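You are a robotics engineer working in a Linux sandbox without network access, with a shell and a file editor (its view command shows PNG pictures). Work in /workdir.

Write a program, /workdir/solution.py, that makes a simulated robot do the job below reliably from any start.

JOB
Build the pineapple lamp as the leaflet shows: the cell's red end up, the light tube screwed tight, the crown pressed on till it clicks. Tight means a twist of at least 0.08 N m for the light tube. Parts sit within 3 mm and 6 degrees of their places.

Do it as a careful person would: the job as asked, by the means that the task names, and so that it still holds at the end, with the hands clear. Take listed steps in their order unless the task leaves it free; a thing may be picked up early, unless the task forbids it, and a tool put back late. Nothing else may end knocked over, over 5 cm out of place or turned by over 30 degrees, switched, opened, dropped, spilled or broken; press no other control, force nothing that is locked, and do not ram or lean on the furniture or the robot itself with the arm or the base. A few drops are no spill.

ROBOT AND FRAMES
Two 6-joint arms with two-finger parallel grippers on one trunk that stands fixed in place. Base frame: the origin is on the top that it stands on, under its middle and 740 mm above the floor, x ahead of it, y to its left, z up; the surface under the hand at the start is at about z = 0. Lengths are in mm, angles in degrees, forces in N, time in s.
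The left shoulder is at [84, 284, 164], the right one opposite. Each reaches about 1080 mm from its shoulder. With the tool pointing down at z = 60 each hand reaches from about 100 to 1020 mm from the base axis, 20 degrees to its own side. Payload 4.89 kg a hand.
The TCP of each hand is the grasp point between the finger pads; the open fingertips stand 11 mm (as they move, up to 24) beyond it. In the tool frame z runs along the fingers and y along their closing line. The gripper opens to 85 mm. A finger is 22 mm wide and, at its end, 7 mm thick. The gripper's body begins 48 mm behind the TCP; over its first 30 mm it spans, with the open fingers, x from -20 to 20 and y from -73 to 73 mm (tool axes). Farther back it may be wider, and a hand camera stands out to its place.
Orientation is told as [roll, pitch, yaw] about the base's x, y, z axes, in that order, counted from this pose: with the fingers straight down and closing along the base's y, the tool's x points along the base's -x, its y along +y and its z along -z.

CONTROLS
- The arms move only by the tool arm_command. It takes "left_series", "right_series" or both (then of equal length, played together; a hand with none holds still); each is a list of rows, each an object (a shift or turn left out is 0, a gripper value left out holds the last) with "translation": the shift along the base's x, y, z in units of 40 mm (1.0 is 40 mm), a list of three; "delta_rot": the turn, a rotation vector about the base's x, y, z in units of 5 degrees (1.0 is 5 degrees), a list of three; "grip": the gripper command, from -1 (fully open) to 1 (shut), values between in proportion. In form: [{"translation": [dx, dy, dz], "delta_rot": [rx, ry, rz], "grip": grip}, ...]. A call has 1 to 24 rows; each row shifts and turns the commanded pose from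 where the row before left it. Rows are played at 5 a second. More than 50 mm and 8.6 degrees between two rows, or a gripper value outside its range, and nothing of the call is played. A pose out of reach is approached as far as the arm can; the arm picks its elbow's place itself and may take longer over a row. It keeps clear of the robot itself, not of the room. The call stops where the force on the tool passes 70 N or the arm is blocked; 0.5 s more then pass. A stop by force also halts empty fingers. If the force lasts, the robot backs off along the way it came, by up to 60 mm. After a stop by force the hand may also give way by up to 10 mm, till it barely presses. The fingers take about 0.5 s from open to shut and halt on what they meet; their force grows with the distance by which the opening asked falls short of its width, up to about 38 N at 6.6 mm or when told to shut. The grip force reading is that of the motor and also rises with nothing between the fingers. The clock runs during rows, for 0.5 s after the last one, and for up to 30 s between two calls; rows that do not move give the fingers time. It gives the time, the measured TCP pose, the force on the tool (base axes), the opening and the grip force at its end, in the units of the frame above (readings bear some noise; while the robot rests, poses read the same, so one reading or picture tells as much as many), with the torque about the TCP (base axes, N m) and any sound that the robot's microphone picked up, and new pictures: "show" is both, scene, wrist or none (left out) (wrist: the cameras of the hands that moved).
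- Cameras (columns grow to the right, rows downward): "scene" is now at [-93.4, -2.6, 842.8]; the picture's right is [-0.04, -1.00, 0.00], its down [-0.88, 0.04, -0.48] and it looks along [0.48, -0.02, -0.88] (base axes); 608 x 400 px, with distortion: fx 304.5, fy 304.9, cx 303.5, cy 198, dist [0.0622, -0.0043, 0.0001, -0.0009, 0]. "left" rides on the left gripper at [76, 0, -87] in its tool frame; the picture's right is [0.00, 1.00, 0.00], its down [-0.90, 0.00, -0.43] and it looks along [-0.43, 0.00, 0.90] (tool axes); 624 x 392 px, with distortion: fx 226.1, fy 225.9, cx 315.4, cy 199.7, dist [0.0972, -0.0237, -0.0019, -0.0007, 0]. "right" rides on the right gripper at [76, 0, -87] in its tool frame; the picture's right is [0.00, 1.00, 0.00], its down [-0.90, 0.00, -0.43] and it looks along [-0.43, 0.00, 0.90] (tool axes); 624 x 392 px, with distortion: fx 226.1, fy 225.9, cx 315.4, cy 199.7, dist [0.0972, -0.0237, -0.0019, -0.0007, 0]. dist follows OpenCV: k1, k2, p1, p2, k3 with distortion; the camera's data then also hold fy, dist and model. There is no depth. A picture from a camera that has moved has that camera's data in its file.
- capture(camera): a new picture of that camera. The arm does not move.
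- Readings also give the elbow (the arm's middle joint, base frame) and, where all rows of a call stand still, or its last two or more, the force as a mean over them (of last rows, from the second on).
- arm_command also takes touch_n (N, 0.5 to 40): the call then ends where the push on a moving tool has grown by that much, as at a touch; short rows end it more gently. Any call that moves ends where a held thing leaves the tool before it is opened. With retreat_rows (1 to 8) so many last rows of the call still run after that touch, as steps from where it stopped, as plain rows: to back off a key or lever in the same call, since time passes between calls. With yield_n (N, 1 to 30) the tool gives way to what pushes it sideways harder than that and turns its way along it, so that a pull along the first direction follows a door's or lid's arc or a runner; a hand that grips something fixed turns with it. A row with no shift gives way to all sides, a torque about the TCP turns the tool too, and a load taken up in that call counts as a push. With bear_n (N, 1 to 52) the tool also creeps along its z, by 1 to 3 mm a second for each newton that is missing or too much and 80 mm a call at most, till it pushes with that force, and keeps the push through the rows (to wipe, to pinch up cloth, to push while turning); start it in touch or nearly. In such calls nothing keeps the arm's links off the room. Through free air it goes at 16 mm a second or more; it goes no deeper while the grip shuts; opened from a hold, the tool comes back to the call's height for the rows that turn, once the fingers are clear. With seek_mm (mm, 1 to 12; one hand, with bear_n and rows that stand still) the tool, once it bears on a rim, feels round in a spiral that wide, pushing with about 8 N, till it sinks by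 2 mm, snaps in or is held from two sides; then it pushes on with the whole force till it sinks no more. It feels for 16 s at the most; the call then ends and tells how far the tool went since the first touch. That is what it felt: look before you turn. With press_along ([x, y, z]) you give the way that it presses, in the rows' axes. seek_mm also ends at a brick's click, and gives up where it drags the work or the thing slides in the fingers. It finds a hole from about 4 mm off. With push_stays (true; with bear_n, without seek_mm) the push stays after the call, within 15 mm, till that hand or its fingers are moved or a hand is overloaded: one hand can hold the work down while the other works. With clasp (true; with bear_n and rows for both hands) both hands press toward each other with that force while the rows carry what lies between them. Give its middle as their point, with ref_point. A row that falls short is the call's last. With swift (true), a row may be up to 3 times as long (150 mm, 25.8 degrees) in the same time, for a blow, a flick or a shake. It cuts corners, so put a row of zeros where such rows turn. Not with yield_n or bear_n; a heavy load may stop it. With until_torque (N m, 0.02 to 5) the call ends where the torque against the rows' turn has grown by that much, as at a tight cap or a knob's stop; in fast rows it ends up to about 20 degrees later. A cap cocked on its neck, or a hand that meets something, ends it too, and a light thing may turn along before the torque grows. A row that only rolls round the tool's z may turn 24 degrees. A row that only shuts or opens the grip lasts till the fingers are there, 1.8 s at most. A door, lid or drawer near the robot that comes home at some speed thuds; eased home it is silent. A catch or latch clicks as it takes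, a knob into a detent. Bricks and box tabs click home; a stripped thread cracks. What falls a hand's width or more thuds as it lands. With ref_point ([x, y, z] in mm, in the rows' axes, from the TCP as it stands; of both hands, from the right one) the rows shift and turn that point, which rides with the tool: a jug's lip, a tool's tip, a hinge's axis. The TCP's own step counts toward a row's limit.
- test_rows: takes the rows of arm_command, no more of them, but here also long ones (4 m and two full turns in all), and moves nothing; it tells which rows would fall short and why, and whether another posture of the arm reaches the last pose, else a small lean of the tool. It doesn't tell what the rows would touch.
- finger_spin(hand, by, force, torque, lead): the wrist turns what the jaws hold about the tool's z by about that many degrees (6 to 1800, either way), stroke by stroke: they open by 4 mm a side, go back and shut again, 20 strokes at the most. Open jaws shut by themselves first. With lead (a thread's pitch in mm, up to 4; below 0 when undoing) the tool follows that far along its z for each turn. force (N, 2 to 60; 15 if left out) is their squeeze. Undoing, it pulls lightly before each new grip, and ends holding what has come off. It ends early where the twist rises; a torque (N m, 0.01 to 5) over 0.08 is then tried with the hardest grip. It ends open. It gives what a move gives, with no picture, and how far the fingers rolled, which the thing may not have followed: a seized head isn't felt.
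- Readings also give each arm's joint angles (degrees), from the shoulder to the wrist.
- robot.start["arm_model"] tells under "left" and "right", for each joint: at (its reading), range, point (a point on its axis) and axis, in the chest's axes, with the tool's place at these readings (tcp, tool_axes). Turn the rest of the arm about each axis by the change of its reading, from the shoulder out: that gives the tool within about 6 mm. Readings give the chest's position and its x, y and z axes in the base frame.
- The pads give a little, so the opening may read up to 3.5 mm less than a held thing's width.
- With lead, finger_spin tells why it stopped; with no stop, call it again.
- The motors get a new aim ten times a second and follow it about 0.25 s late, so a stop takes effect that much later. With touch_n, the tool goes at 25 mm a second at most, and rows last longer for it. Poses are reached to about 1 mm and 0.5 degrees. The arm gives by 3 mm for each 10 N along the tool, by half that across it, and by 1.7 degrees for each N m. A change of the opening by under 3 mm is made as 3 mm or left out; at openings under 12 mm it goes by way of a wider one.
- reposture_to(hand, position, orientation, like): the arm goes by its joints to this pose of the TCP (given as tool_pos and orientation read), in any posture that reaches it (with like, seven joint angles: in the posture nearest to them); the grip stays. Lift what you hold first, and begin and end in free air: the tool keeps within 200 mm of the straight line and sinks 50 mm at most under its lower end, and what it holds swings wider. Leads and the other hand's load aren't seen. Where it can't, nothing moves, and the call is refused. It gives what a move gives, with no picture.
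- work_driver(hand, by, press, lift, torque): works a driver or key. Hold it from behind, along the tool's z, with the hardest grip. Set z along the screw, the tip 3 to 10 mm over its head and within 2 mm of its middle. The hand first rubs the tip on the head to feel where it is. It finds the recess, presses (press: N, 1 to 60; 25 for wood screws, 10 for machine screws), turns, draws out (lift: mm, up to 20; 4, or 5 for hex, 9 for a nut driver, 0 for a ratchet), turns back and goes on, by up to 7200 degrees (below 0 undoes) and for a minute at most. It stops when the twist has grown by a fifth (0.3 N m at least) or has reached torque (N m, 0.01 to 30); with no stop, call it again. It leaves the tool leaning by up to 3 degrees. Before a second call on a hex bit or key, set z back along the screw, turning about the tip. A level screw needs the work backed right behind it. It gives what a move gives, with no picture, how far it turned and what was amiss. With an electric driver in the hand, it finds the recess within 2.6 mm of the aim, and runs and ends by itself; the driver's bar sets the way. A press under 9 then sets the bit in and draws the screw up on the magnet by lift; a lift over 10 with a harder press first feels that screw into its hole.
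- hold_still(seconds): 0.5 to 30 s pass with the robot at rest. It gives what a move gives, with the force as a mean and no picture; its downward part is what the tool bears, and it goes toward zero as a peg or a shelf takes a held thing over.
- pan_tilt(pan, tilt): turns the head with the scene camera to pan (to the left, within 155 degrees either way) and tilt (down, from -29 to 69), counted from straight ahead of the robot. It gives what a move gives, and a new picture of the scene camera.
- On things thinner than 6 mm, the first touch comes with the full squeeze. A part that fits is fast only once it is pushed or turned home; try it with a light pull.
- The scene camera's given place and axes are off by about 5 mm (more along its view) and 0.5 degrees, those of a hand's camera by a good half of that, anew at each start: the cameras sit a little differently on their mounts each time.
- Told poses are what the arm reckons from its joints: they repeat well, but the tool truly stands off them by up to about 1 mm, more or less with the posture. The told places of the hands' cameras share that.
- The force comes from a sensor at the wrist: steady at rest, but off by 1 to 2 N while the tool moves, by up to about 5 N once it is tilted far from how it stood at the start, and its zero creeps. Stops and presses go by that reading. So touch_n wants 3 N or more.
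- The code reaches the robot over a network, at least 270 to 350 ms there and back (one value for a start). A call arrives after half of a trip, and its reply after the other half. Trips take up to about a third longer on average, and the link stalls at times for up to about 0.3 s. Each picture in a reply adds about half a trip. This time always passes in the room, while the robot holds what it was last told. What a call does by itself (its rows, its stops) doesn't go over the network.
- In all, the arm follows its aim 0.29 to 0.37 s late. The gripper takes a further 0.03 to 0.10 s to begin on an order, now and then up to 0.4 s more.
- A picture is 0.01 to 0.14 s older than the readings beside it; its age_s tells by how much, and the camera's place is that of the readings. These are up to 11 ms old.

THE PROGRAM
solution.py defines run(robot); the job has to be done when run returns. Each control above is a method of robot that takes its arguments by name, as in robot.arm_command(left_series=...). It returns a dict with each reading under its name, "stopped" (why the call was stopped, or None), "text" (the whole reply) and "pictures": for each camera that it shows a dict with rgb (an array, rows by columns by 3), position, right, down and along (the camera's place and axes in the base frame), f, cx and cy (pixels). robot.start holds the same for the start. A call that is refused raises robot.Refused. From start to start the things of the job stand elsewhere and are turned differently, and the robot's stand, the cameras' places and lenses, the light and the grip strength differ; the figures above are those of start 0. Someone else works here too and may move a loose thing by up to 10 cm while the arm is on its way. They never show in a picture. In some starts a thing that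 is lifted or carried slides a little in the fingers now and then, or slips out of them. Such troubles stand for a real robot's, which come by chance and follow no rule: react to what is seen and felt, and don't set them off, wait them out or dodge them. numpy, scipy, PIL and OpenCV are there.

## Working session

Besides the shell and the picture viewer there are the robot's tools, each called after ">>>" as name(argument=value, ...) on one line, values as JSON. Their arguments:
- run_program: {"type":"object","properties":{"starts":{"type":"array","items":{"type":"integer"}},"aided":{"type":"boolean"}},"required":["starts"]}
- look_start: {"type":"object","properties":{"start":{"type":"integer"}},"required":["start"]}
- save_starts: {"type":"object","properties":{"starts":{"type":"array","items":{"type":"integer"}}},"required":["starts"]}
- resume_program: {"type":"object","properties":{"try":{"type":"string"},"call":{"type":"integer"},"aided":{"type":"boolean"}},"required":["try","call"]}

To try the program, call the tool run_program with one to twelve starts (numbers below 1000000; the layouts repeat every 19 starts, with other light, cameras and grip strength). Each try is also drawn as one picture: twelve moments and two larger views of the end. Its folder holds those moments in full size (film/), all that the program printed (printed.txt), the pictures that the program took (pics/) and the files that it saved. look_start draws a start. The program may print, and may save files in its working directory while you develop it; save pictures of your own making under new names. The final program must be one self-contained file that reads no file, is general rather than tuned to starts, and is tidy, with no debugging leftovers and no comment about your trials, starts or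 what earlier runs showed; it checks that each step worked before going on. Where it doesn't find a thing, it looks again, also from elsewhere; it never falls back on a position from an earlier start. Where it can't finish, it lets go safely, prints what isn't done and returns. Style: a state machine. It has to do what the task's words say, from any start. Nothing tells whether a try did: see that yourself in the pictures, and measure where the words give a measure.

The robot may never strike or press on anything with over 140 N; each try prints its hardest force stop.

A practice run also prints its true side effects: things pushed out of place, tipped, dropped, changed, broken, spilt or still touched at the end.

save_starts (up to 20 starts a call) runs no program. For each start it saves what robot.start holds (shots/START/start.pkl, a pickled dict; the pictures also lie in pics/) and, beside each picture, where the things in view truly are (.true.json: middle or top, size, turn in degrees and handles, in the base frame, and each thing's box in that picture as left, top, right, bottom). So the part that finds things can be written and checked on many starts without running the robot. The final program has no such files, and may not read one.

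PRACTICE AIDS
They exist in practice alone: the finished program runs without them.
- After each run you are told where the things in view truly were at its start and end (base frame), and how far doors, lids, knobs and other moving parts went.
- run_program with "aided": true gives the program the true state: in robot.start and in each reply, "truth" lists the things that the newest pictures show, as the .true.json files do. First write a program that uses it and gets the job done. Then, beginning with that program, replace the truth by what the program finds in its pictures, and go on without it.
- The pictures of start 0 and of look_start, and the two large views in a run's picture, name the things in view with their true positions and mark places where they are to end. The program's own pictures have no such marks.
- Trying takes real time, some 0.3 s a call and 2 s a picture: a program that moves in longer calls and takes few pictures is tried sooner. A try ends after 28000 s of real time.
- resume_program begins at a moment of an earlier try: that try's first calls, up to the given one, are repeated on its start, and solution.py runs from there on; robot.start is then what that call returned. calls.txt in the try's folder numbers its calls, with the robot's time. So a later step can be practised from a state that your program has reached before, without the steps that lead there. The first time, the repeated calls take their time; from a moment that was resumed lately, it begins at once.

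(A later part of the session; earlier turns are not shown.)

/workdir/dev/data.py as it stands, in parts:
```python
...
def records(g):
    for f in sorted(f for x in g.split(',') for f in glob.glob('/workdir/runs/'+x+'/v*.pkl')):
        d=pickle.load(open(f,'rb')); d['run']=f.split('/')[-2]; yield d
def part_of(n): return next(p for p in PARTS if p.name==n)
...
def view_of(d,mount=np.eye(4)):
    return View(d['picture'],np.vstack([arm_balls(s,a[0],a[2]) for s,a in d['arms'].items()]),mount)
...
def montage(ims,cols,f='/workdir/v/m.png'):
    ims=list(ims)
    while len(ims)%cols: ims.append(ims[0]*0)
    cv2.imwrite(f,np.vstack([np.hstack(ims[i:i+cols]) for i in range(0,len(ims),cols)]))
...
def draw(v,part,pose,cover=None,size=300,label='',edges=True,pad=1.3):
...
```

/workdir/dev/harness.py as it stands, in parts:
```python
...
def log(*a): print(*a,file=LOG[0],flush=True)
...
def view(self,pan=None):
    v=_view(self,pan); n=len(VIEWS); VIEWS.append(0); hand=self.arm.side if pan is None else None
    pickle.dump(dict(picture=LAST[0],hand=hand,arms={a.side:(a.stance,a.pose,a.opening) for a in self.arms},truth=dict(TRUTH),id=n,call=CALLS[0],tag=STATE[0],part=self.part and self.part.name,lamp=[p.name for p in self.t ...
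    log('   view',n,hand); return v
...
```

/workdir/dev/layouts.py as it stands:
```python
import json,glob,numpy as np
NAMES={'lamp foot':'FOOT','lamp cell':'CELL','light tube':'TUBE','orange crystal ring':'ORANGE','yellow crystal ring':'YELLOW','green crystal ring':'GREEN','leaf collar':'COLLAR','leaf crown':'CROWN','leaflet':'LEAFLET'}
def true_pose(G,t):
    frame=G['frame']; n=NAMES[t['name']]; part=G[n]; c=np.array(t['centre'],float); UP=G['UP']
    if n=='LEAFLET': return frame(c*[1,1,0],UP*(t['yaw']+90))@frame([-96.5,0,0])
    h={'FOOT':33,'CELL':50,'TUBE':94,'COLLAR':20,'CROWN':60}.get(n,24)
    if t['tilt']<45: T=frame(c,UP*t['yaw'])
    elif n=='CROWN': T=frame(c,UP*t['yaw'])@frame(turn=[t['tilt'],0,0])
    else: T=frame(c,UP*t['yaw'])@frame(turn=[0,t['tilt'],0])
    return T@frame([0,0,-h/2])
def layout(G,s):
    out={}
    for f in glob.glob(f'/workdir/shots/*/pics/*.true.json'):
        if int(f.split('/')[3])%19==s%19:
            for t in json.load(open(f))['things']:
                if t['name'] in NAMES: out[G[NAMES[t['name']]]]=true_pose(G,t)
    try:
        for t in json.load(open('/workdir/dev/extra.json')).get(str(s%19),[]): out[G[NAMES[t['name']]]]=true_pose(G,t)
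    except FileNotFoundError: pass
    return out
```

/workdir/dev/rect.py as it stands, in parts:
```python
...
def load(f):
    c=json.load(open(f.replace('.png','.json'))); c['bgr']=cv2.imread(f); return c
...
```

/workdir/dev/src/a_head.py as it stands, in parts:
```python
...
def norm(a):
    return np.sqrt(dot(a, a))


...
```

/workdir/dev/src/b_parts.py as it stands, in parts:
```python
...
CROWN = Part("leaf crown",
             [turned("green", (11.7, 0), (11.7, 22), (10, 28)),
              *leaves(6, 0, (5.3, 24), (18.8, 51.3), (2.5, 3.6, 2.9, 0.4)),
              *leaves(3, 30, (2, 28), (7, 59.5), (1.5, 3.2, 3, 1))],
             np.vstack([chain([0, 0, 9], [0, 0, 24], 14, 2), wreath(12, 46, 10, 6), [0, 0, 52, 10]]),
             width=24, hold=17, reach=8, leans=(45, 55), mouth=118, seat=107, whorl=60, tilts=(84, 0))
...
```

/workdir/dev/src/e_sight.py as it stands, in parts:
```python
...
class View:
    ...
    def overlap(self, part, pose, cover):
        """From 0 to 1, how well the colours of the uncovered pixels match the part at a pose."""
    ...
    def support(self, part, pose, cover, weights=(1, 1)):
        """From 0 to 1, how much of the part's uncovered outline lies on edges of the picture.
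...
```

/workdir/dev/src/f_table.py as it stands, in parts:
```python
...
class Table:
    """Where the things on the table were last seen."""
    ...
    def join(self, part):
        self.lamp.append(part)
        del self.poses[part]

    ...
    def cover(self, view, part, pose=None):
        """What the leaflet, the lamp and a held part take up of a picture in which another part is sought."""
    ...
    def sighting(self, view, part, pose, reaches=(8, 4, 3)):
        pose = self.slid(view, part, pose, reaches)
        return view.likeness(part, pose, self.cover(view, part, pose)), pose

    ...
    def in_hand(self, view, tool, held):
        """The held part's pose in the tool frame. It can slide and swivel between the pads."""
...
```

```bash
cd /workdir && cat > dev/stat.py <<'E'
import sys,glob,re
for f in sorted(f for g in sys.argv[1].split(',') for f in glob.glob(f'/workdir/runs/{g}/log.txt')):
    L=open(f).read().split('\n'); out=[]; st=''
    for i,l in enumerate(L):
        if l.startswith('=='):
            st=l.split()[1]
            if st=='INSERT': out.append('| '+l.split()[-3 if 'ring' not in l else 2][:4])
        if st=='INSERT' and 'touch_n' in l and 'gap' in L[i+1]: out.append(L[i+1].split()[1])
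        if l.startswith('!!'): out.append('!!')
    print(f.split('/')[-2][-3:],' '.join(out))
E
python dev/stat.py '018*,019*'; grep -h 'in_hand' runs/01[89]_*/log.txt | awk '{print $2,$3,$(NF-1),$NF}' | sort | awk '{k=$1; if($1=="leaf")k=$2; a[k]=a[k]" "$3"/"$4} END{for(k in a)print k,a[k]}'
```

```text
100 | cell 0.0 | tube 8.1 | oran 1.4 | yell -0.0 !! | gree -0.0 | coll -0.1 | crow 0.2
101 | cell 1.6 | tube 6.5 | oran -0.2 !! | yell -0.0 | gree -0.4 | coll -0.1 | crow 8.0 0.3
102 | cell 1.9 | tube 5.6 | oran 0.1 | yell -0.4 | gree -0.2 | coll 19.6 20.6 20.2 20.1 -0.3 | crow 1.5
t30 !! | cell -0.2 | tube 5.6 | oran 0.7 | yell 0.1 | gree 19.2 19.8 20.1 20.1 0.5 | coll -0.3 | crow 9.3 9.5 0.8
103 | cell -0.1 | tube 5.7 | oran -0.0 | yell -0.0 | gree 18.7 20.5 20.1 0.0 | coll 0.1 | crow 8.5 8.1 8.6 9.2 8.6 8.7 0.2
104 | cell -0.2 | tube 5.6 | oran -0.2 !! | yell -0.1 | gree -0.1 | coll -0.1 | crow 0.1
105 | cell -0.0 | tube 5.5 | oran 0.2 | yell -0.0 | gree 0.1 | coll 20.5 22.1 22.2 2.1 | crow 8.8 1.0
106 | cell 0.1 | tube 5.7 | oran 0.1 | yell 0.0 | gree -0.2 | coll 18.9 -0.8 | crow 0.9
107 | cell -0.4 | tube 5.6 | oran -0.1 | yell -0.5 | gree 0.2 | coll -0.0 | crow 0.6
108 | cell 0.0 | tube 5.8 | oran 1.3 | yell 0.0 | gree 18.9 19.3 18.4 0.7 | coll 19.6 20.5 20.3 -0.0 | crow 9.2 10.1 10.7 10.4 10.2 9.3 1.6
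109 | cell 0.1 | tube 6.2 | oran -0.0 | yell -0.2 | gree 0.0 | coll -0.1 | crow 10.4 10.4 10.4 10.4 10.5 8.8 9.5 10.3 10.3 10.3 10.4 10.4 10.3 0.5
110 | cell -0.0 | tube 6.5 | oran 0.2 | yell -0.2 | gree -0.1 | coll 20.7 21.0 20.8 19.8 0.2 | crow 0.9
111 | cell -0.4 | tube 5.3 | oran 69.0 69.1 68.7 1.8 !! !! !! | yell 42.5 43.9 43.6 -0.3 | gree -0.4 | coll -0.1 | crow 9.1 9.8 9.6 1.1
112 | cell -0.1 | tube 5.3 | oran -0.0 | yell -0.4 | gree -0.3 | coll 19.5 20.4 20.4 -0.5 | crow 8.1 8.5 0.8
113 | cell 0.3 !! | tube 5.4 | oran 0.1 | yell -0.0 | gree -0.3 | coll -0.2 | crow 9.2 0.8
114 | cell 0.0 | tube 5.4 | oran 3.1 | yell -0.3 | gree -0.3 | coll -0.2 | crow 8.2 8.9 9.4 8.8 8.6 8.5 8.9 10.7 10.8 10.6 10.7 9.8 9.7 8.8 9.5 9.0 10.6 !! | crow 1.2
orange  -0.1/0.65 -0.2/0.61 -0.2/0.61 -0.2/0.67 -0.3/0.54 -0.3/0.62 -0.3/0.62 -0.4/0.54 -0.4/0.54 -0.4/0.70 -0.4/0.74 -0.5/0.52 -0.5/0.53 -0.6/0.62 -6.8/0.67 0.0/0.71 0.1/0.78
light  -0.0/0.47 -0.0/0.52 -0.1/0.45 -0.1/0.45 -0.1/0.46 -0.1/0.56 -0.1/0.69 -0.2/0.42 -0.2/0.51 -0.2/0.67 -0.2/0.69 -0.2/0.71 -0.2/0.80 -0.3/0.44 -0.4/0.65 -0.5/0.91 -0.7/0.82 -1.1/0.56 -1.4/0.57 -9.1/0.85 0.0/0.45 0.0/0.57 0.0/0.58 0.0/0.88 0.1/0.38 0.1/0.40 0.1/0.41 0.1/0.42 0.1/0.44 0.1/0.45 0.1/0.52 0.1/0.54 0.1/0.58 0.1/0.66 0.2/0.42 0.3/0.63 0.3/0.64 0.6/0.75 1.0/0.82
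crown  -0.0/0.48 -0.0/0.51 -0.0/0.59 -0.0/0.68 -0.1/0.59 -0.1/0.72 -0.4/0.58 -6.4/0.34 0.0/0.53 0.0/0.61 0.1/0.70 0.1/0.72 0.2/0.48 0.2/0.62 0.2/0.65 0.2/0.69 0.2/0.72 0.3/0.67 0.5/0.54 0.7/0.60 0.9/0.59 0.9/0.62 1.1/0.57 1.5/0.41 10.5/0.48 2.0/0.69
cell  -0.0/0.77 0.0/0.78 0.1/0.55 0.1/0.77 0.1/0.87 0.1/0.88 0.2/0.86 0.2/0.87 0.2/0.89 0.1/0.85 0.1/0.84 0.2/0.49 0.1/0.50 0.2/0.80 0.2/0.77 1.1/0.89 -0.1/0.81 -0.1/0.76 -0.0/0.43 0.1/0.39
yellow  -0.0/0.67 -0.0/0.71 -0.0/0.78 -0.0/0.83 -0.0/0.86 -0.1/0.74 -0.1/0.77 -0.1/0.80 -0.1/0.83 -0.1/0.84 -0.2/0.64 -0.2/0.71 -0.2/0.76 -0.2/0.81 -0.2/0.82 0.1/0.71
collar  -0.0/0.79 -0.0/0.80 -0.0/0.81 -0.0/0.86 0.0/0.77 0.1/0.64 0.1/0.75 0.1/0.78 0.1/0.79 0.1/0.79 0.1/0.81 0.1/0.82 0.1/0.83 0.2/0.80 0.2/0.83 0.4/0.60
green  -0.1/0.73 -0.1/0.74 -0.1/0.75 -0.1/0.76 -0.1/0.77 -0.1/0.79 -0.2/0.75 -0.2/0.77 0.0/0.63 0.0/0.73 0.0/0.74 0.0/0.77 0.1/0.68 0.1/0.72 0.1/0.73 0.2/0.74
```

```bash
cd /workdir && export OMP_NUM_THREADS=1 && cat > /tmp/t1.py <<'E'
exec(open('/workdir/dev/data.py').read())
ims=[]
for d in records('019_start114'):
    if d['id'] in (36,38,41):
        v=view_of(d,d['mount']); tool=d['arms'][d['hand']][1]
        ims.append(draw(v,CROWN,tool@d['held'],size=420,label=str(d['id'])))
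    if d['id'] in (34,35,40):
        v=view_of(d,d['mount']); t=Table(); t.poses={part_of(k):p for k,p in d['poses'].items()}; t.leaflet=d['leaflet']
        l,p=t.sighting(v,CROWN,t.poses[CROWN])
        ims.append(draw(v,CROWN,p,size=420,label=f"{d['id']} {l:.2f}"))
montage(ims,3)
E
python /tmp/t1.py
```

```text
(no output)
```

View /workdir/v/m.png

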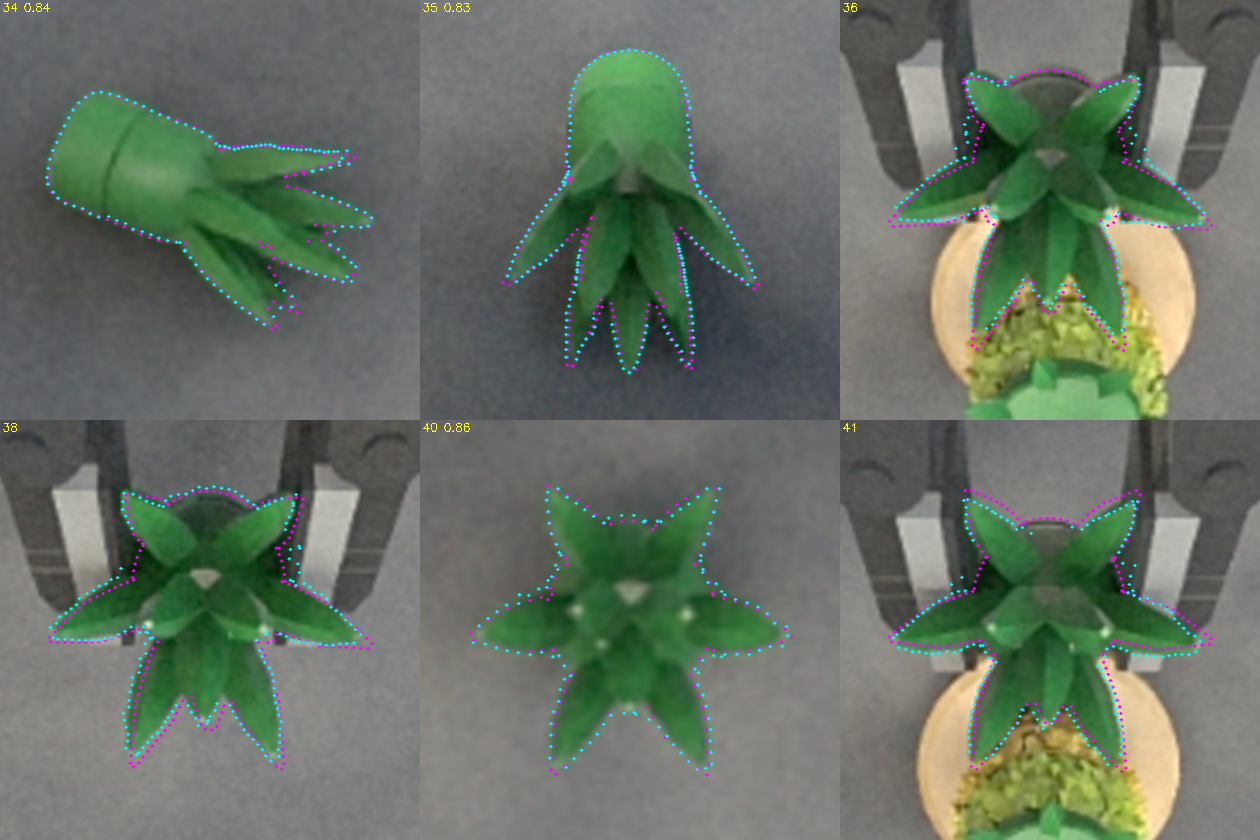

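```bash
cd /workdir && export OMP_NUM_THREADS=1 && cat > dev/slips.py <<'E'
exec(open('/workdir/dev/data.py').read())
import re
LOG[0]=open('/dev/null','w')
ims=[]
for f in sorted(f for g in sys.argv[1].split(',') for f in glob.glob(f'/workdir/runs/{g}/log.txt')):
    n=None
    for l in open(f):
        if l.startswith('   view'): n=int(l.split()[1])
        if l.startswith('   in_hand'):
            s=np.array(re.search(r'slip \[(.*?)\]',l)[1].split(),float); dl=float(l.split()[-2])
            if norm(s)>.8 or abs(dl)>2.5:
                d=pickle.load(open(f.replace('log.txt',f'v{n:03d}.pkl'),'rb')); print(f.split('/')[-2],n,d['tag'],l.strip())
                v=view_of(d,d['mount']); tool=d['arms'][d['hand']][1]; p=part_of(d['part']); t=Table(); t.held=p
                h=t.in_hand(v,tool,d['held'])
                ims+= [draw(v,p,tool@d['held'],size=250,label=f.split('/')[-2][-3:]+f' {n} before',edges=False),draw(v,p,tool@h,size=250,label='after',edges=False)]
montage(ims,6)
E
python dev/slips.py '018*,019*'
```

```text
018_start100 20 ALIGN in_hand orange ring [-17.06   0.    37.04] slip [-6.36 -0.   12.42] -6.8 0.67
018_start101 13 SET_DOWN in_hand light tube [53.71  0.   10.36] slip [-1.13 -0.   -0.74] -0.5 0.91
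018_start102 13 SET_DOWN in_hand light tube [28.9   0.   57.24] slip [1.39 0.   0.16] -0.7 0.82
018_start30 17 SET_DOWN in_hand light tube [ 53.9    0.   -21.65] slip [ 6.09  0.   -3.96] 1.0 0.82
018_start30 35 ALIGN in_hand green ring [ 0.73  0.   27.52] slip [0.62 0.   5.32] -0.1 0.76
019_start103 16 SET_DOWN in_hand light tube [38.76  0.   46.41] slip [ 3.45  0.   -5.42] -1.1 0.56
019_start104 42 SET_DOWN in_hand leaf crown [19.6   0.   14.67] slip [ 2.33  0.   -2.99] -6.4 0.34
019_start105 16 SET_DOWN in_hand light tube [55.36  0.    9.68] slip [ 0.19  0.   -1.33] 0.0 0.88
019_start105 38 ALIGN in_hand leaf collar [-0.65 -0.   23.87] slip [-0.5  -0.   -1.93] 0.4 0.60
019_start105 42 SET_DOWN in_hand leaf crown [-3.55  0.   -8.8 ] slip [ 11.01   0.   -16.96] 10.5 0.48
019_start106 13 SET_DOWN in_hand light tube [ 52.82   0.   -20.95] slip [ 4.94  0.   -3.44] -0.3 0.44
019_start106 19 ALIGN in_hand light tube [-0.09  0.   69.61] slip [-0.1   0.    4.11] 0.3 0.64
019_start106 39 SET_DOWN in_hand leaf crown [ 6.57 -0.   31.5 ] slip [-2.68 -0.    0.25] 1.5 0.41
019_start107 24 ALIGN in_hand yellow ring [-0.28  0.   31.29] slip [0.26 0.   5.79] -0.2 0.82
019_start108 23 ALIGN in_hand orange ring [-9.38  0.   23.74] slip [ 1.86  0.   -0.15] -0.6 0.62
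019_start110 16 SET_DOWN in_hand light tube [-56.24   0.     6.23] slip [-2.99  0.   10.39] -9.1 0.85
019_start111 20 ALIGN in_hand orange ring [-8.87  0.   25.15] slip [ 2.23  0.   -0.4 ] -0.4 0.74
019_start113 19 SET_DOWN in_hand light tube [-39.44   0.    48.16] slip [1.74 0.   2.98] -1.4 0.57
019_start113 26 ALIGN in_hand orange ring [-13.38   0.    23.25] slip [-2.3   0.   -2.09] 0.1 0.78
```

View /workdir/v/m.png

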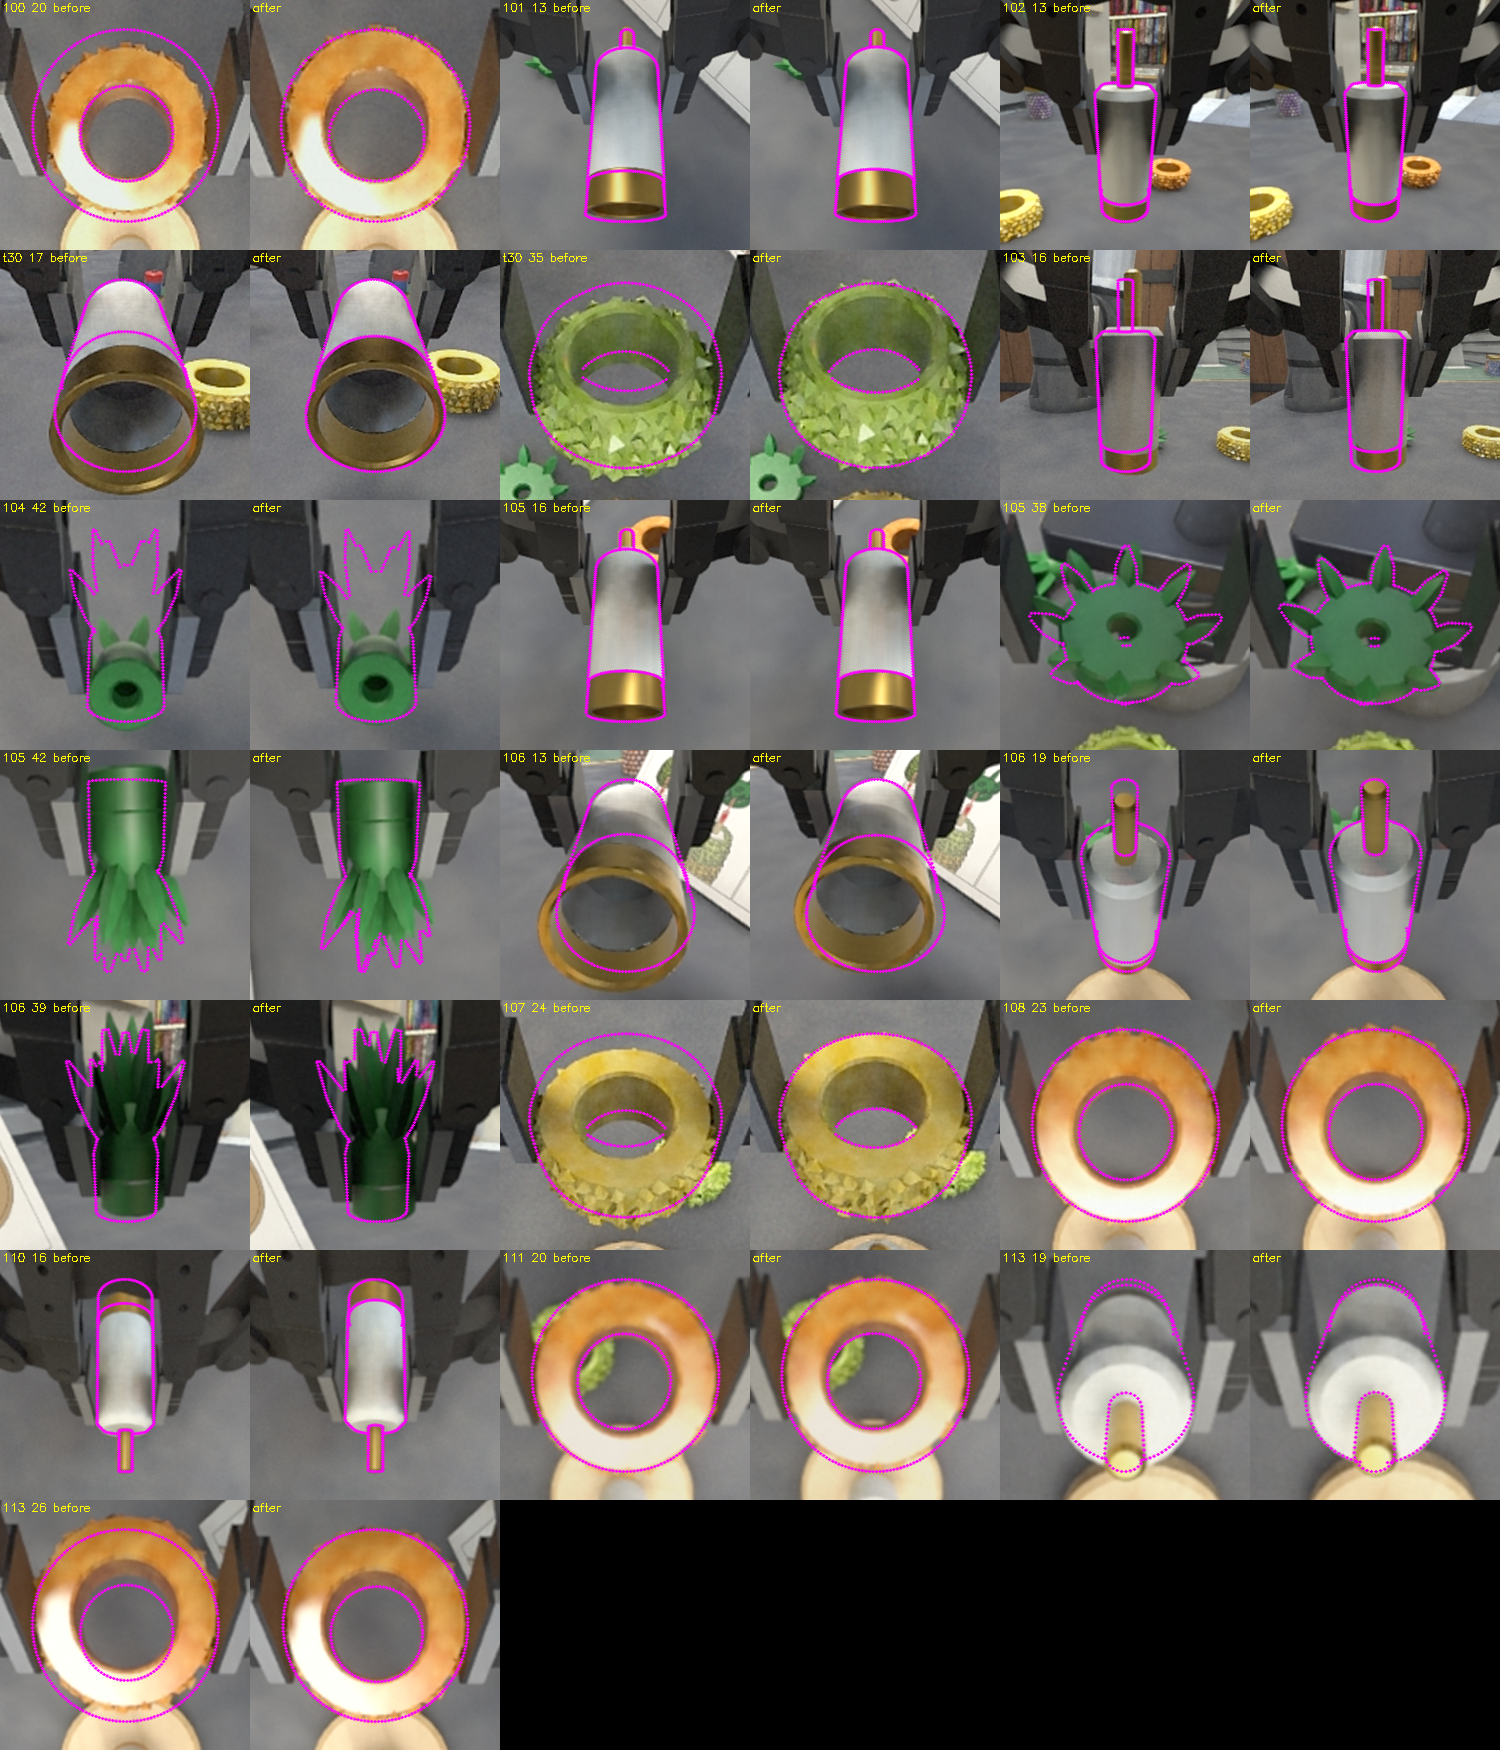

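```bash
cd /workdir && for s in 104 105; do awk '/FIND leaf crown/{f=1} /INSERT leaf crown/{f=0} f' runs/019_start$s/log.txt | cut -c1-170; echo; done; awk '/ALIGN orange/{f=1} /FIND yellow/{f=0} f' runs/018_start100/log.txt | cut -c1-170 | uniq
```

```text
== FIND leaf crown cpu 44
   260 t515 r n5 [162.1, 1.3, 115.2] [0.0, 0.0, 60.0] F [0.4, -0.1, -0.1] T [0.01, 0.05, 0.0] o 85.1 0.0  
   view 40 right
   update 2 leaflet [516. 127.] ['leaf crown [156.5   6.9  14.8] t84 h132']
== PICK leaf crown cpu 45
   grasp right SHIFT [165.  -3.  29. 132.   0.] 0
   262 t518 r n1 [162.1, 1.5, 115.3] [-0.1, 0.0, 60.0] F [0.2, 0.1, -0.5] T [-0.02, 0.03, 0.01] o 52.5 0.1  
   264 t521 r n10 [163.8, -3.1, 95.2] [0.1, 0.0, 131.5] F [1.0, 0.0, -0.1] T [0.0, 0.14, 0.0] o 52.5 0.0  
   view 41 right
   update 2 leaflet [516. 127.] []
   266 t523 r n1 [164.0, -3.1, 75.2] [0.1, 0.0, 131.4] F [0.6, -0.2, -0.2] T [0.03, 0.07, 0.01] o 52.5 0.1  
   267 t527 r n11 touch_n=5 [164.2, -2.6, 29.3] [0.1, 0.0, 131.5] F [0.5, -0.2, -0.5] T [0.01, 0.07, 0.02] o 52.5 0.1  
   268 t529 r n1 [164.2, -2.6, 29.3] [0.1, 0.0, 131.1] F [0.3, -0.2, 0.0] T [0.01, 0.04, 0.01] o 24.1 41.6  
   269 t530 r n4 [163.8, -3.2, 94.8] [0.1, 0.0, 131.1] F [0.6, -0.4, -0.7] T [0.04, 0.09, -0.01] o 24.1 41.5  
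== SET_DOWN leaf crown cpu 45
   271 t535 r n14 [298.9, -6.9, 94.7] [-0.1, -0.2, 30.0] F [0.0, 0.5, -1.2] T [-0.09, -0.01, 0.0] o 24.1 41.7  
   view 42 right
   update 1 leaflet [516. 127.] []
   in_hand leaf crown [19.6   0.   14.67] slip [ 2.33  0.   -2.99] -6.4 0.34
   273 t539 r n13 touch_n=5 [299.0, -6.9, 59.7] [-0.1, -0.2, 30.0] F [0.6, -0.3, 0.0] T [0.02, 0.08, 0.01] o 24.1 41.8  stopped in row 10 (right hand): the force on the t
   274 t540 r n1 [298.9, -6.9, 59.9] [-0.1, -0.2, 30.0] F [0.5, -0.2, 0.0] T [0.03, 0.07, 0.01] o 52.8 0.0  
   275 t542 r n5 [298.6, -7.4, 125.8] [-0.1, -0.2, 30.0] F [0.8, -0.3, -1.1] T [0.05, 0.11, -0.01] o 52.8 0.1  
== FIND leaf crown cpu 46
   277 t544 r n3 [307.3, -2.5, 115.1] [0.1, 0.2, 44.9] F [0.7, -0.2, -0.2] T [0.01, 0.09, 0.01] o 52.8 0.1  
   278 t546 r n1 [307.8, -2.5, 115.1] [0.1, 0.2, 44.9] F [1.1, -0.5, -0.3] T [0.04, 0.14, 0.02] o 85.1 0.0  
   view 43 right
   update 2 leaflet [516. 127.] ['leaf crown [313.3  -0.7  14.8] t84 h32']
== PICK leaf crown cpu 47
   grasp right TURN [312.  -1.  27.  32.  45.] -39
   280 t548 r n1 [308.0, -2.2, 115.2] [0.1, 0.2, 44.9] F [1.1, -0.6, -0.2] T [0.06, 0.15, 0.01] o 52.5 0.2  
   282 t551 r n7 [311.6, -1.6, 93.8] [0.2, 44.9, 31.8] F [0.2, -0.3, -0.8] T [0.03, 0.1, -0.03] o 52.5 0.0  
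   view 44 right
   update 2 leaflet [516. 127.] []
   284 t554 r n1 [311.8, -2.5, 74.0] [0.2, 45.0, 31.8] F [1.3, 0.1, -0.3] T [0.02, 0.17, -0.05] o 52.5 0.1  
   285 t557 r n11 touch_n=5 [312.3, -2.4, 28.1] [0.2, 44.9, 31.8] F [0.6, 0.1, -0.3] T [0.03, 0.09, -0.02] o 52.5 0.1  
   286 t558 r n1 [312.3, -2.3, 28.4] [0.3, 44.8, 31.9] F [0.5, 0.2, 0.6] T [0.05, 0.06, -0.02] o 23.8 41.9  
   287 t560 r n4 [312.1, -2.1, 93.5] [0.2, 44.9, 31.8] F [0.2, 0.4, -0.5] T [-0.02, 0.07, 0.0] o 23.8 41.5  
== SET_DOWN leaf crown cpu 48
   289 t564 r n14 [297.7, -7.8, 96.5] [0.2, -39.1, 29.7] F [1.0, 0.5, -0.1] T [-0.07, 0.1, 0.05] o 23.8 42.4  
   view 45 right
   update 1 leaflet [516. 127.] []
   in_hand leaf crown [ 8.19  0.   31.68] slip [0.11 0.   0.03] -0.0 0.48
   291 t570 r n13 touch_n=5 [297.5, -7.9, 38.2] [0.2, -39.0, 29.7] F [0.7, 0.2, 0.5] T [-0.07, 0.11, 0.08] o 23.8 42.2  
   292 t572 r n8 touch_n=5 [297.6, -7.7, 29.6] [0.3, -39.3, 29.6] F [0.6, -0.4, 0.9] T [0.01, 0.05, 0.1] o 23.8 41.6  stopped in row 8 (right hand): the force on the tool
   293 t574 r n1 [297.6, -7.7, 29.6] [0.3, -39.3, 29.6] F [0.5, -0.6, 0.4] T [0.03, 0.07, 0.12] o 52.5 0.1  
   294 t576 r n5 [297.7, -7.8, 96.2] [0.3, -39.3, 29.6] F [0.2, -0.5, -0.3] T [0.06, -0.02, 0.09] o 52.5 0.1  
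== FIND leaf crown cpu 49
   296 t578 r n7 [309.2, -1.5, 114.8] [0.0, 0.0, 44.8] F [0.6, -0.1, -0.2] T [0.0, 0.08, -0.02] o 52.5 0.0  
   297 t580 r n1 [308.9, -1.4, 114.8] [0.0, 0.0, 44.8] F [0.6, 0.4, -0.1] T [-0.07, 0.09, -0.02] o 85.1 0.1  
   view 46 right
   update 2 leaflet [516. 127.] []
== PICK leaf crown cpu 49
   grasp right FIT [319.   5.  28.  29.  45.] 45
   299 t582 r n1 [308.9, -1.4, 114.8] [0.0, 0.0, 44.8] F [0.3, 0.3, -0.4] T [-0.05, 0.04, -0.02] o 52.5 0.1  
   301 t585 r n7 [318.9, 3.9, 94.8] [-0.2, 44.8, 29.0] F [-0.3, 0.0, -1.0] T [-0.01, 0.07, 0.01] o 52.5 0.0  
   view 47 right
   update 2 leaflet [516. 127.] []
   303 t588 r n1 [318.6, 3.8, 75.0] [-0.2, 44.8, 29.0] F [0.0, 0.9, 0.4] T [-0.02, -0.03, 0.08] o 52.5 0.1  
   304 t591 r n11 touch_n=5 [318.4, 4.0, 28.3] [-0.2, 44.8, 29.0] F [1.0, 0.7, -0.5] T [-0.05, 0.16, 0.02] o 52.5 0.1  
   305 t592 r n1 [318.6, 4.1, 28.3] [0.1, 45.0, 29.2] F [0.7, 0.6, -0.5] T [-0.04, 0.13, 0.02] o 24.1 41.7  
   306 t594 r n4 [318.6, 4.2, 94.5] [0.0, 45.0, 29.2] F [0.5, 0.3, -1.4] T [-0.04, 0.18, -0.03] o 24.1 41.5  
== ALIGN leaf crown cpu 50
   308 t597 r n6 [242.8, 189.6, 160.9] [-0.2, 44.9, 59.7] F [0.2, 0.2, 0.3] T [0.08, -0.02, 0.02] o 24.1 41.9  
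   view 48 right
   in_hand leaf crown [-12.93   0.    28.04] slip [-0.32  0.    0.7 ] 2.0 0.69
   locate lamp foot [199.6 112.   12. ] t0 h0

== FIND leaf crown cpu 42
   273 t540 l n10 [106.3, -30.9, 114.7] [0.1, -0.1, -60.0] F [0.1, 0.7, 1.7] T [-0.09, 0.0, 0.01] o 85.2 0.2  
   view 40 left
   update 1 leaflet [355. -32.] []
== PICK leaf crown cpu 42
   grasp left SHIFT [ 99. -52.  27. -99.  45.] 45
   275 t542 l n1 [106.3, -30.9, 114.8] [0.0, -0.1, -60.0] F [0.2, 0.4, 1.4] T [-0.05, 0.01, 0.02] o 52.4 0.1  
   277 t545 l n9 [99.2, -52.1, 93.0] [-0.1, 44.8, -98.8] F [-0.8, 1.1, 2.4] T [-0.36, -0.05, -0.16] o 52.4 0.0  
   view 41 left
   update 2 leaflet [355. -30.] []
   279 t548 l n1 [98.3, -51.5, 73.2] [0.0, 44.8, -99.2] F [-0.9, 1.2, 2.3] T [-0.35, -0.06, -0.16] o 52.4 0.1  
   280 t551 l n11 touch_n=5 [98.2, -51.4, 27.1] [0.0, 44.8, -99.2] F [-0.4, 1.1, 2.7] T [-0.39, 0.0, -0.12] o 52.4 0.1  
   281 t553 l n1 [98.1, -51.7, 27.6] [0.0, 44.8, -99.2] F [-0.2, 0.0, 4.6] T [-0.34, -0.01, -0.08] o 24.1 48.9  
   282 t555 l n4 [98.1, -51.5, 92.9] [-0.1, 44.9, -99.2] F [-0.4, 1.0, 1.5] T [-0.29, -0.02, -0.11] o 24.1 48.9  
== SET_DOWN leaf crown cpu 43
   284 t557 l n5 [270.4, -25.4, 93.5] [-0.2, 45.1, -90.1] F [-0.9, 0.6, 2.2] T [-0.32, -0.09, -0.15] o 24.1 48.4  
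   view 42 left
   update 1 leaflet [349. -34.] []
   in_hand leaf crown [-3.55  0.   -8.8 ] slip [ 11.01   0.   -16.96] 10.5 0.48
   286 t562 l n13 touch_n=5 [270.1, -25.3, 36.1] [-0.2, 45.1, -90.1] F [-0.8, 1.0, 2.7] T [-0.39, -0.11, -0.14] o 24.1 48.9  
   287 t564 l n8 touch_n=5 [270.1, -25.3, 27.7] [-0.2, 45.1, -90.1] F [-0.8, 1.0, 3.5] T [-0.37, -0.09, -0.15] o 24.1 48.7  stopped in row 7 (left hand): the force on the
   288 t566 l n1 [270.1, -25.3, 27.6] [-0.2, 45.1, -90.1] F [-0.3, 1.0, 2.6] T [-0.37, -0.05, -0.11] o 52.4 0.0  
   289 t568 l n5 [270.2, -25.4, 93.3] [-0.2, 45.0, -90.1] F [-0.3, 0.6, 1.3] T [-0.19, -0.04, -0.08] o 52.4 0.1  
== FIND leaf crown cpu 44
   291 t571 l n9 [269.9, -4.7, 115.9] [-0.1, -0.1, -45.0] F [0.4, -0.8, 0.3] T [0.11, 0.05, 0.0] o 52.4 0.0  
   292 t572 l n1 [269.9, -4.7, 115.7] [-0.1, -0.1, -45.1] F [0.5, -0.7, 0.4] T [0.1, 0.06, 0.01] o 85.2 0.1  
   view 43 left
   update 1 leaflet [350. -34.] ['leaf crown [269.5  -4.   14.8] t84 h93']
== PICK leaf crown cpu 44
   grasp left FIT [270.  -8.  29. -87. -35.] 49
   294 t575 l n1 [269.9, -4.7, 115.7] [-0.1, -0.1, -45.1] F [0.2, -0.5, 0.5] T [0.07, 0.03, 0.0] o 52.4 0.0  
   296 t578 l n8 [269.4, -8.0, 94.5] [-0.1, -34.8, -86.9] F [0.0, -0.9, 0.1] T [0.11, -0.01, 0.02] o 52.4 0.1  
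   view 44 left
   update 1 leaflet [351.   3.] []
   298 t580 l n1 [269.5, -7.8, 74.4] [-0.2, -34.8, -87.3] F [-0.4, -0.6, 0.7] T [0.11, -0.05, 0.06] o 52.4 0.1  
   299 t584 l n11 touch_n=5 [269.1, -8.1, 28.4] [-0.1, -34.8, -87.3] F [-0.3, -0.7, 1.0] T [0.14, -0.04, 0.05] o 52.4 0.0  
   300 t585 l n1 [269.2, -8.1, 28.4] [-0.1, -34.8, -87.3] F [-0.3, -0.6, 0.8] T [0.13, -0.05, 0.05] o 24.1 48.4  
   301 t587 l n4 [269.2, -7.9, 94.3] [-0.1, -34.8, -87.3] F [-0.7, -1.2, 0.1] T [0.15, -0.09, 0.09] o 24.1 49.0  
== ALIGN leaf crown cpu 45
   303 t591 l n14 [83.2, 79.2, 159.5] [0.2, 49.3, -29.7] F [-0.2, 0.6, 2.3] T [-0.15, -0.26, -0.02] o 24.1 48.7  
   view 45 left
   in_hand leaf crown [-11.81   0.    28.35] slip [-0.17  0.   -0.15] -0.0 0.68
   update 1 leaflet [351.   3.] []
   locate lamp foot [  2.5 128.   12. ] t0 h0

== ALIGN orange ring cpu 22
   136 t279 r n14 [217.5, 152.1, 158.5] [0.0, 35.2, 60.0] F [2.8, -0.3, -1.3] T [-0.02, 0.33, -0.25] o 53.8 38.6  
   view 20 right
   in_hand orange ring [-17.06   0.    37.04] slip [-6.36 -0.   12.42] -6.8 0.67
   locate lamp foot [179.   86.3  12. ] t0 h0
== ALIGN orange ring cpu 22
   139 t282 r n2 [212.1, 142.6, 172.8] [-0.1, 28.1, 59.9] F [2.4, -0.1, -1.4] T [-0.03, 0.33, -0.19] o 53.8 38.0  
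   view 21 right
   in_hand orange ring [-17.15   0.    37.04] slip [-0.09  0.   -0.  ] 0.0 0.71
   locate lamp foot [178.8  86.7  12. ] t0 h0
== INSERT orange ring cpu 23
   141 t285 r n5 [179.9, 88.0, 172.1] [-0.1, 28.1, 59.9] F [2.6, 0.1, -1.4] T [-0.06, 0.36, -0.2] o 53.8 38.4  
   142 t290 r n24 touch_n=5 [180.2, 88.5, 101.1] [-0.1, 28.1, 59.9] F [2.5, 0.1, -1.2] T [-0.03, 0.3, -0.18] o 53.8 38.3  
   143 t294 r n16 touch_n=5 [179.9, 88.4, 66.1] [-0.1, 28.1, 59.9] F [2.5, -0.6, -1.3] T [0.05, 0.31, -0.19] o 53.8 38.1  stopped in row 14 (right hand): the force on the
   gap 1.4
== PRESS orange ring cpu 23
   gap 1.4
   144 t295 r n2 [179.9, 88.4, 65.9] [0.0, 28.2, 59.9] F [2.6, -0.5, 0.2] T [0.04, 0.35, -0.19] o 53.8 38.1  
   gap 1.2
   145 t297 r n2 [180.1, 88.5, 65.8] [0.2, 28.3, 60.0] F [2.4, -1.5, 5.5] T [-0.02, 0.49, -0.16] o 53.8 38.8  
   gap 1.1
   146 t298 r n2 [180.2, 88.6, 65.7] [0.3, 28.3, 60.1] F [2.0, -2.6, 8.9] T [0.04, 0.55, -0.15] o 53.8 38.1  
   gap 1.0
== RELEASE orange ring cpu 23
   147 t300 r n1 [180.2, 88.7, 65.7] [0.3, 28.3, 60.2] F [2.4, -0.5, -0.4] T [0.03, 0.31, -0.18] o 70.4 0.1  
   148 t303 r n10 [180.4, 88.5, 222.4] [0.0, 28.5, 60.0] F [2.6, -0.5, -1.1] T [-0.01, 0.35, -0.22] o 70.4 0.0  
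== VERIFY orange ring cpu 23
   150 t306 r n8 [157.6, 49.7, 139.2] [0.0, -25.1, 59.8] F [-1.1, 0.2, 1.5] T [-0.07, -0.11, -0.04] o 70.4 0.0  
   151 t307 r n1 [157.8, 49.7, 139.1] [0.0, -25.1, 59.8] F [-1.1, 0.1, 1.1] T [-0.04, -0.13, -0.03] o 85.1 0.0  
   view 22 right
   locate lamp foot [180.2  87.5  12. ] t0 h0
   on_lamp orange ring -1.2 0.29
```

```bash
cd /workdir && export OMP_NUM_THREADS=1 && cat > /tmp/t2.py <<'E'
exec(open('/workdir/dev/data.py').read())
LOG[0]=open('/dev/null','w')
from collections import defaultdict
R=defaultdict(list)
for d in records('018*,019*'):
    if d['held'] is None or d['hand'] is None or d['tag'] not in('ALIGN','SET_DOWN'): continue
    v=view_of(d,d['mount']); tool=d['arms'][d['hand']][1]; p=part_of(d['part']); t=Table(); t.held=p
    h=t.in_hand(v,tool,d['held']); c=v.cover({})
    R[p.name,d['tag']].append((v.overlap(p,tool@h,c),v.support(p,tool@h,c),v.support(p,tool@h,c,(0,1)),d['run'][-3:],d['id']))
for k,r in sorted(R.items()):
    r.sort(key=lambda x:x[0]*x[1]); print(k,len(r),' | '.join('%.2f %.2f %.2f %s/%d'%x for x in r[:5]+r[-1:]))
E
python /tmp/t2.py
```

```text
('cell', 'ALIGN') 16 0.36 0.37 0.49 110/12 | 0.50 0.44 0.50 108/12 | 0.54 0.51 0.55 114/9 | 0.64 0.60 0.77 102/9 | 0.67 0.59 0.77 105/12 | 0.84 0.78 0.87 t30/13
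('cell', 'SET_DOWN') 4 0.70 0.39 0.43 113/9 | 0.75 0.38 0.39 105/9 | 0.77 0.64 0.81 108/9 | 0.77 0.66 0.76 110/9 | 0.77 0.66 0.76 110/9
('green ring', 'ALIGN') 16 0.80 0.56 0.63 114/28 | 0.81 0.59 0.68 110/34 | 0.87 0.61 0.73 100/32 | 0.84 0.63 0.74 105/34 | 0.86 0.62 0.76 t30/35 | 0.87 0.68 0.77 112/28
('leaf collar', 'ALIGN') 16 0.75 0.57 0.60 105/38 | 0.78 0.60 0.64 106/35 | 0.82 0.77 0.79 112/32 | 0.90 0.74 0.79 101/38 | 0.92 0.73 0.75 109/32 | 0.92 0.81 0.83 111/41
('leaf crown', 'ALIGN') 17 0.66 0.50 0.48 112/36 | 0.76 0.56 0.59 111/51 | 0.73 0.60 0.58 114/36 | 0.72 0.61 0.68 105/45 | 0.80 0.55 0.61 113/42 | 0.81 0.69 0.69 109/36
('leaf crown', 'SET_DOWN') 9 0.48 0.20 0.34 104/42 | 0.61 0.24 0.41 106/39 | 0.66 0.33 0.48 104/45 | 0.83 0.29 0.48 105/42 | 0.67 0.40 0.59 t30/43 | 0.85 0.63 0.70 111/45
('light tube', 'ALIGN') 16 0.31 0.39 0.42 111/16 | 0.35 0.46 0.45 103/19 | 0.38 0.43 0.42 102/16 | 0.33 0.50 0.52 114/16 | 0.50 0.46 0.38 110/22 | 0.64 0.59 0.64 106/19
('light tube', 'SET_DOWN') 23 0.16 0.21 0.56 103/16 | 0.17 0.23 0.51 106/16 | 0.16 0.43 0.65 108/16 | 0.16 0.43 0.66 104/16 | 0.17 0.46 0.69 t30/20 | 0.82 0.65 0.85 110/16
('orange ring', 'ALIGN') 17 0.50 0.46 0.53 109/20 | 0.52 0.50 0.54 101/23 | 0.51 0.53 0.52 105/26 | 0.53 0.53 0.54 110/26 | 0.53 0.56 0.61 107/20 | 0.64 0.62 0.70 102/20
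('yellow ring', 'ALIGN') 16 0.73 0.59 0.67 110/30 | 0.76 0.60 0.71 105/30 | 0.81 0.60 0.64 108/27 | 0.78 0.63 0.71 103/27 | 0.76 0.67 0.74 111/33 | 0.92 0.78 0.86 t30/31
```

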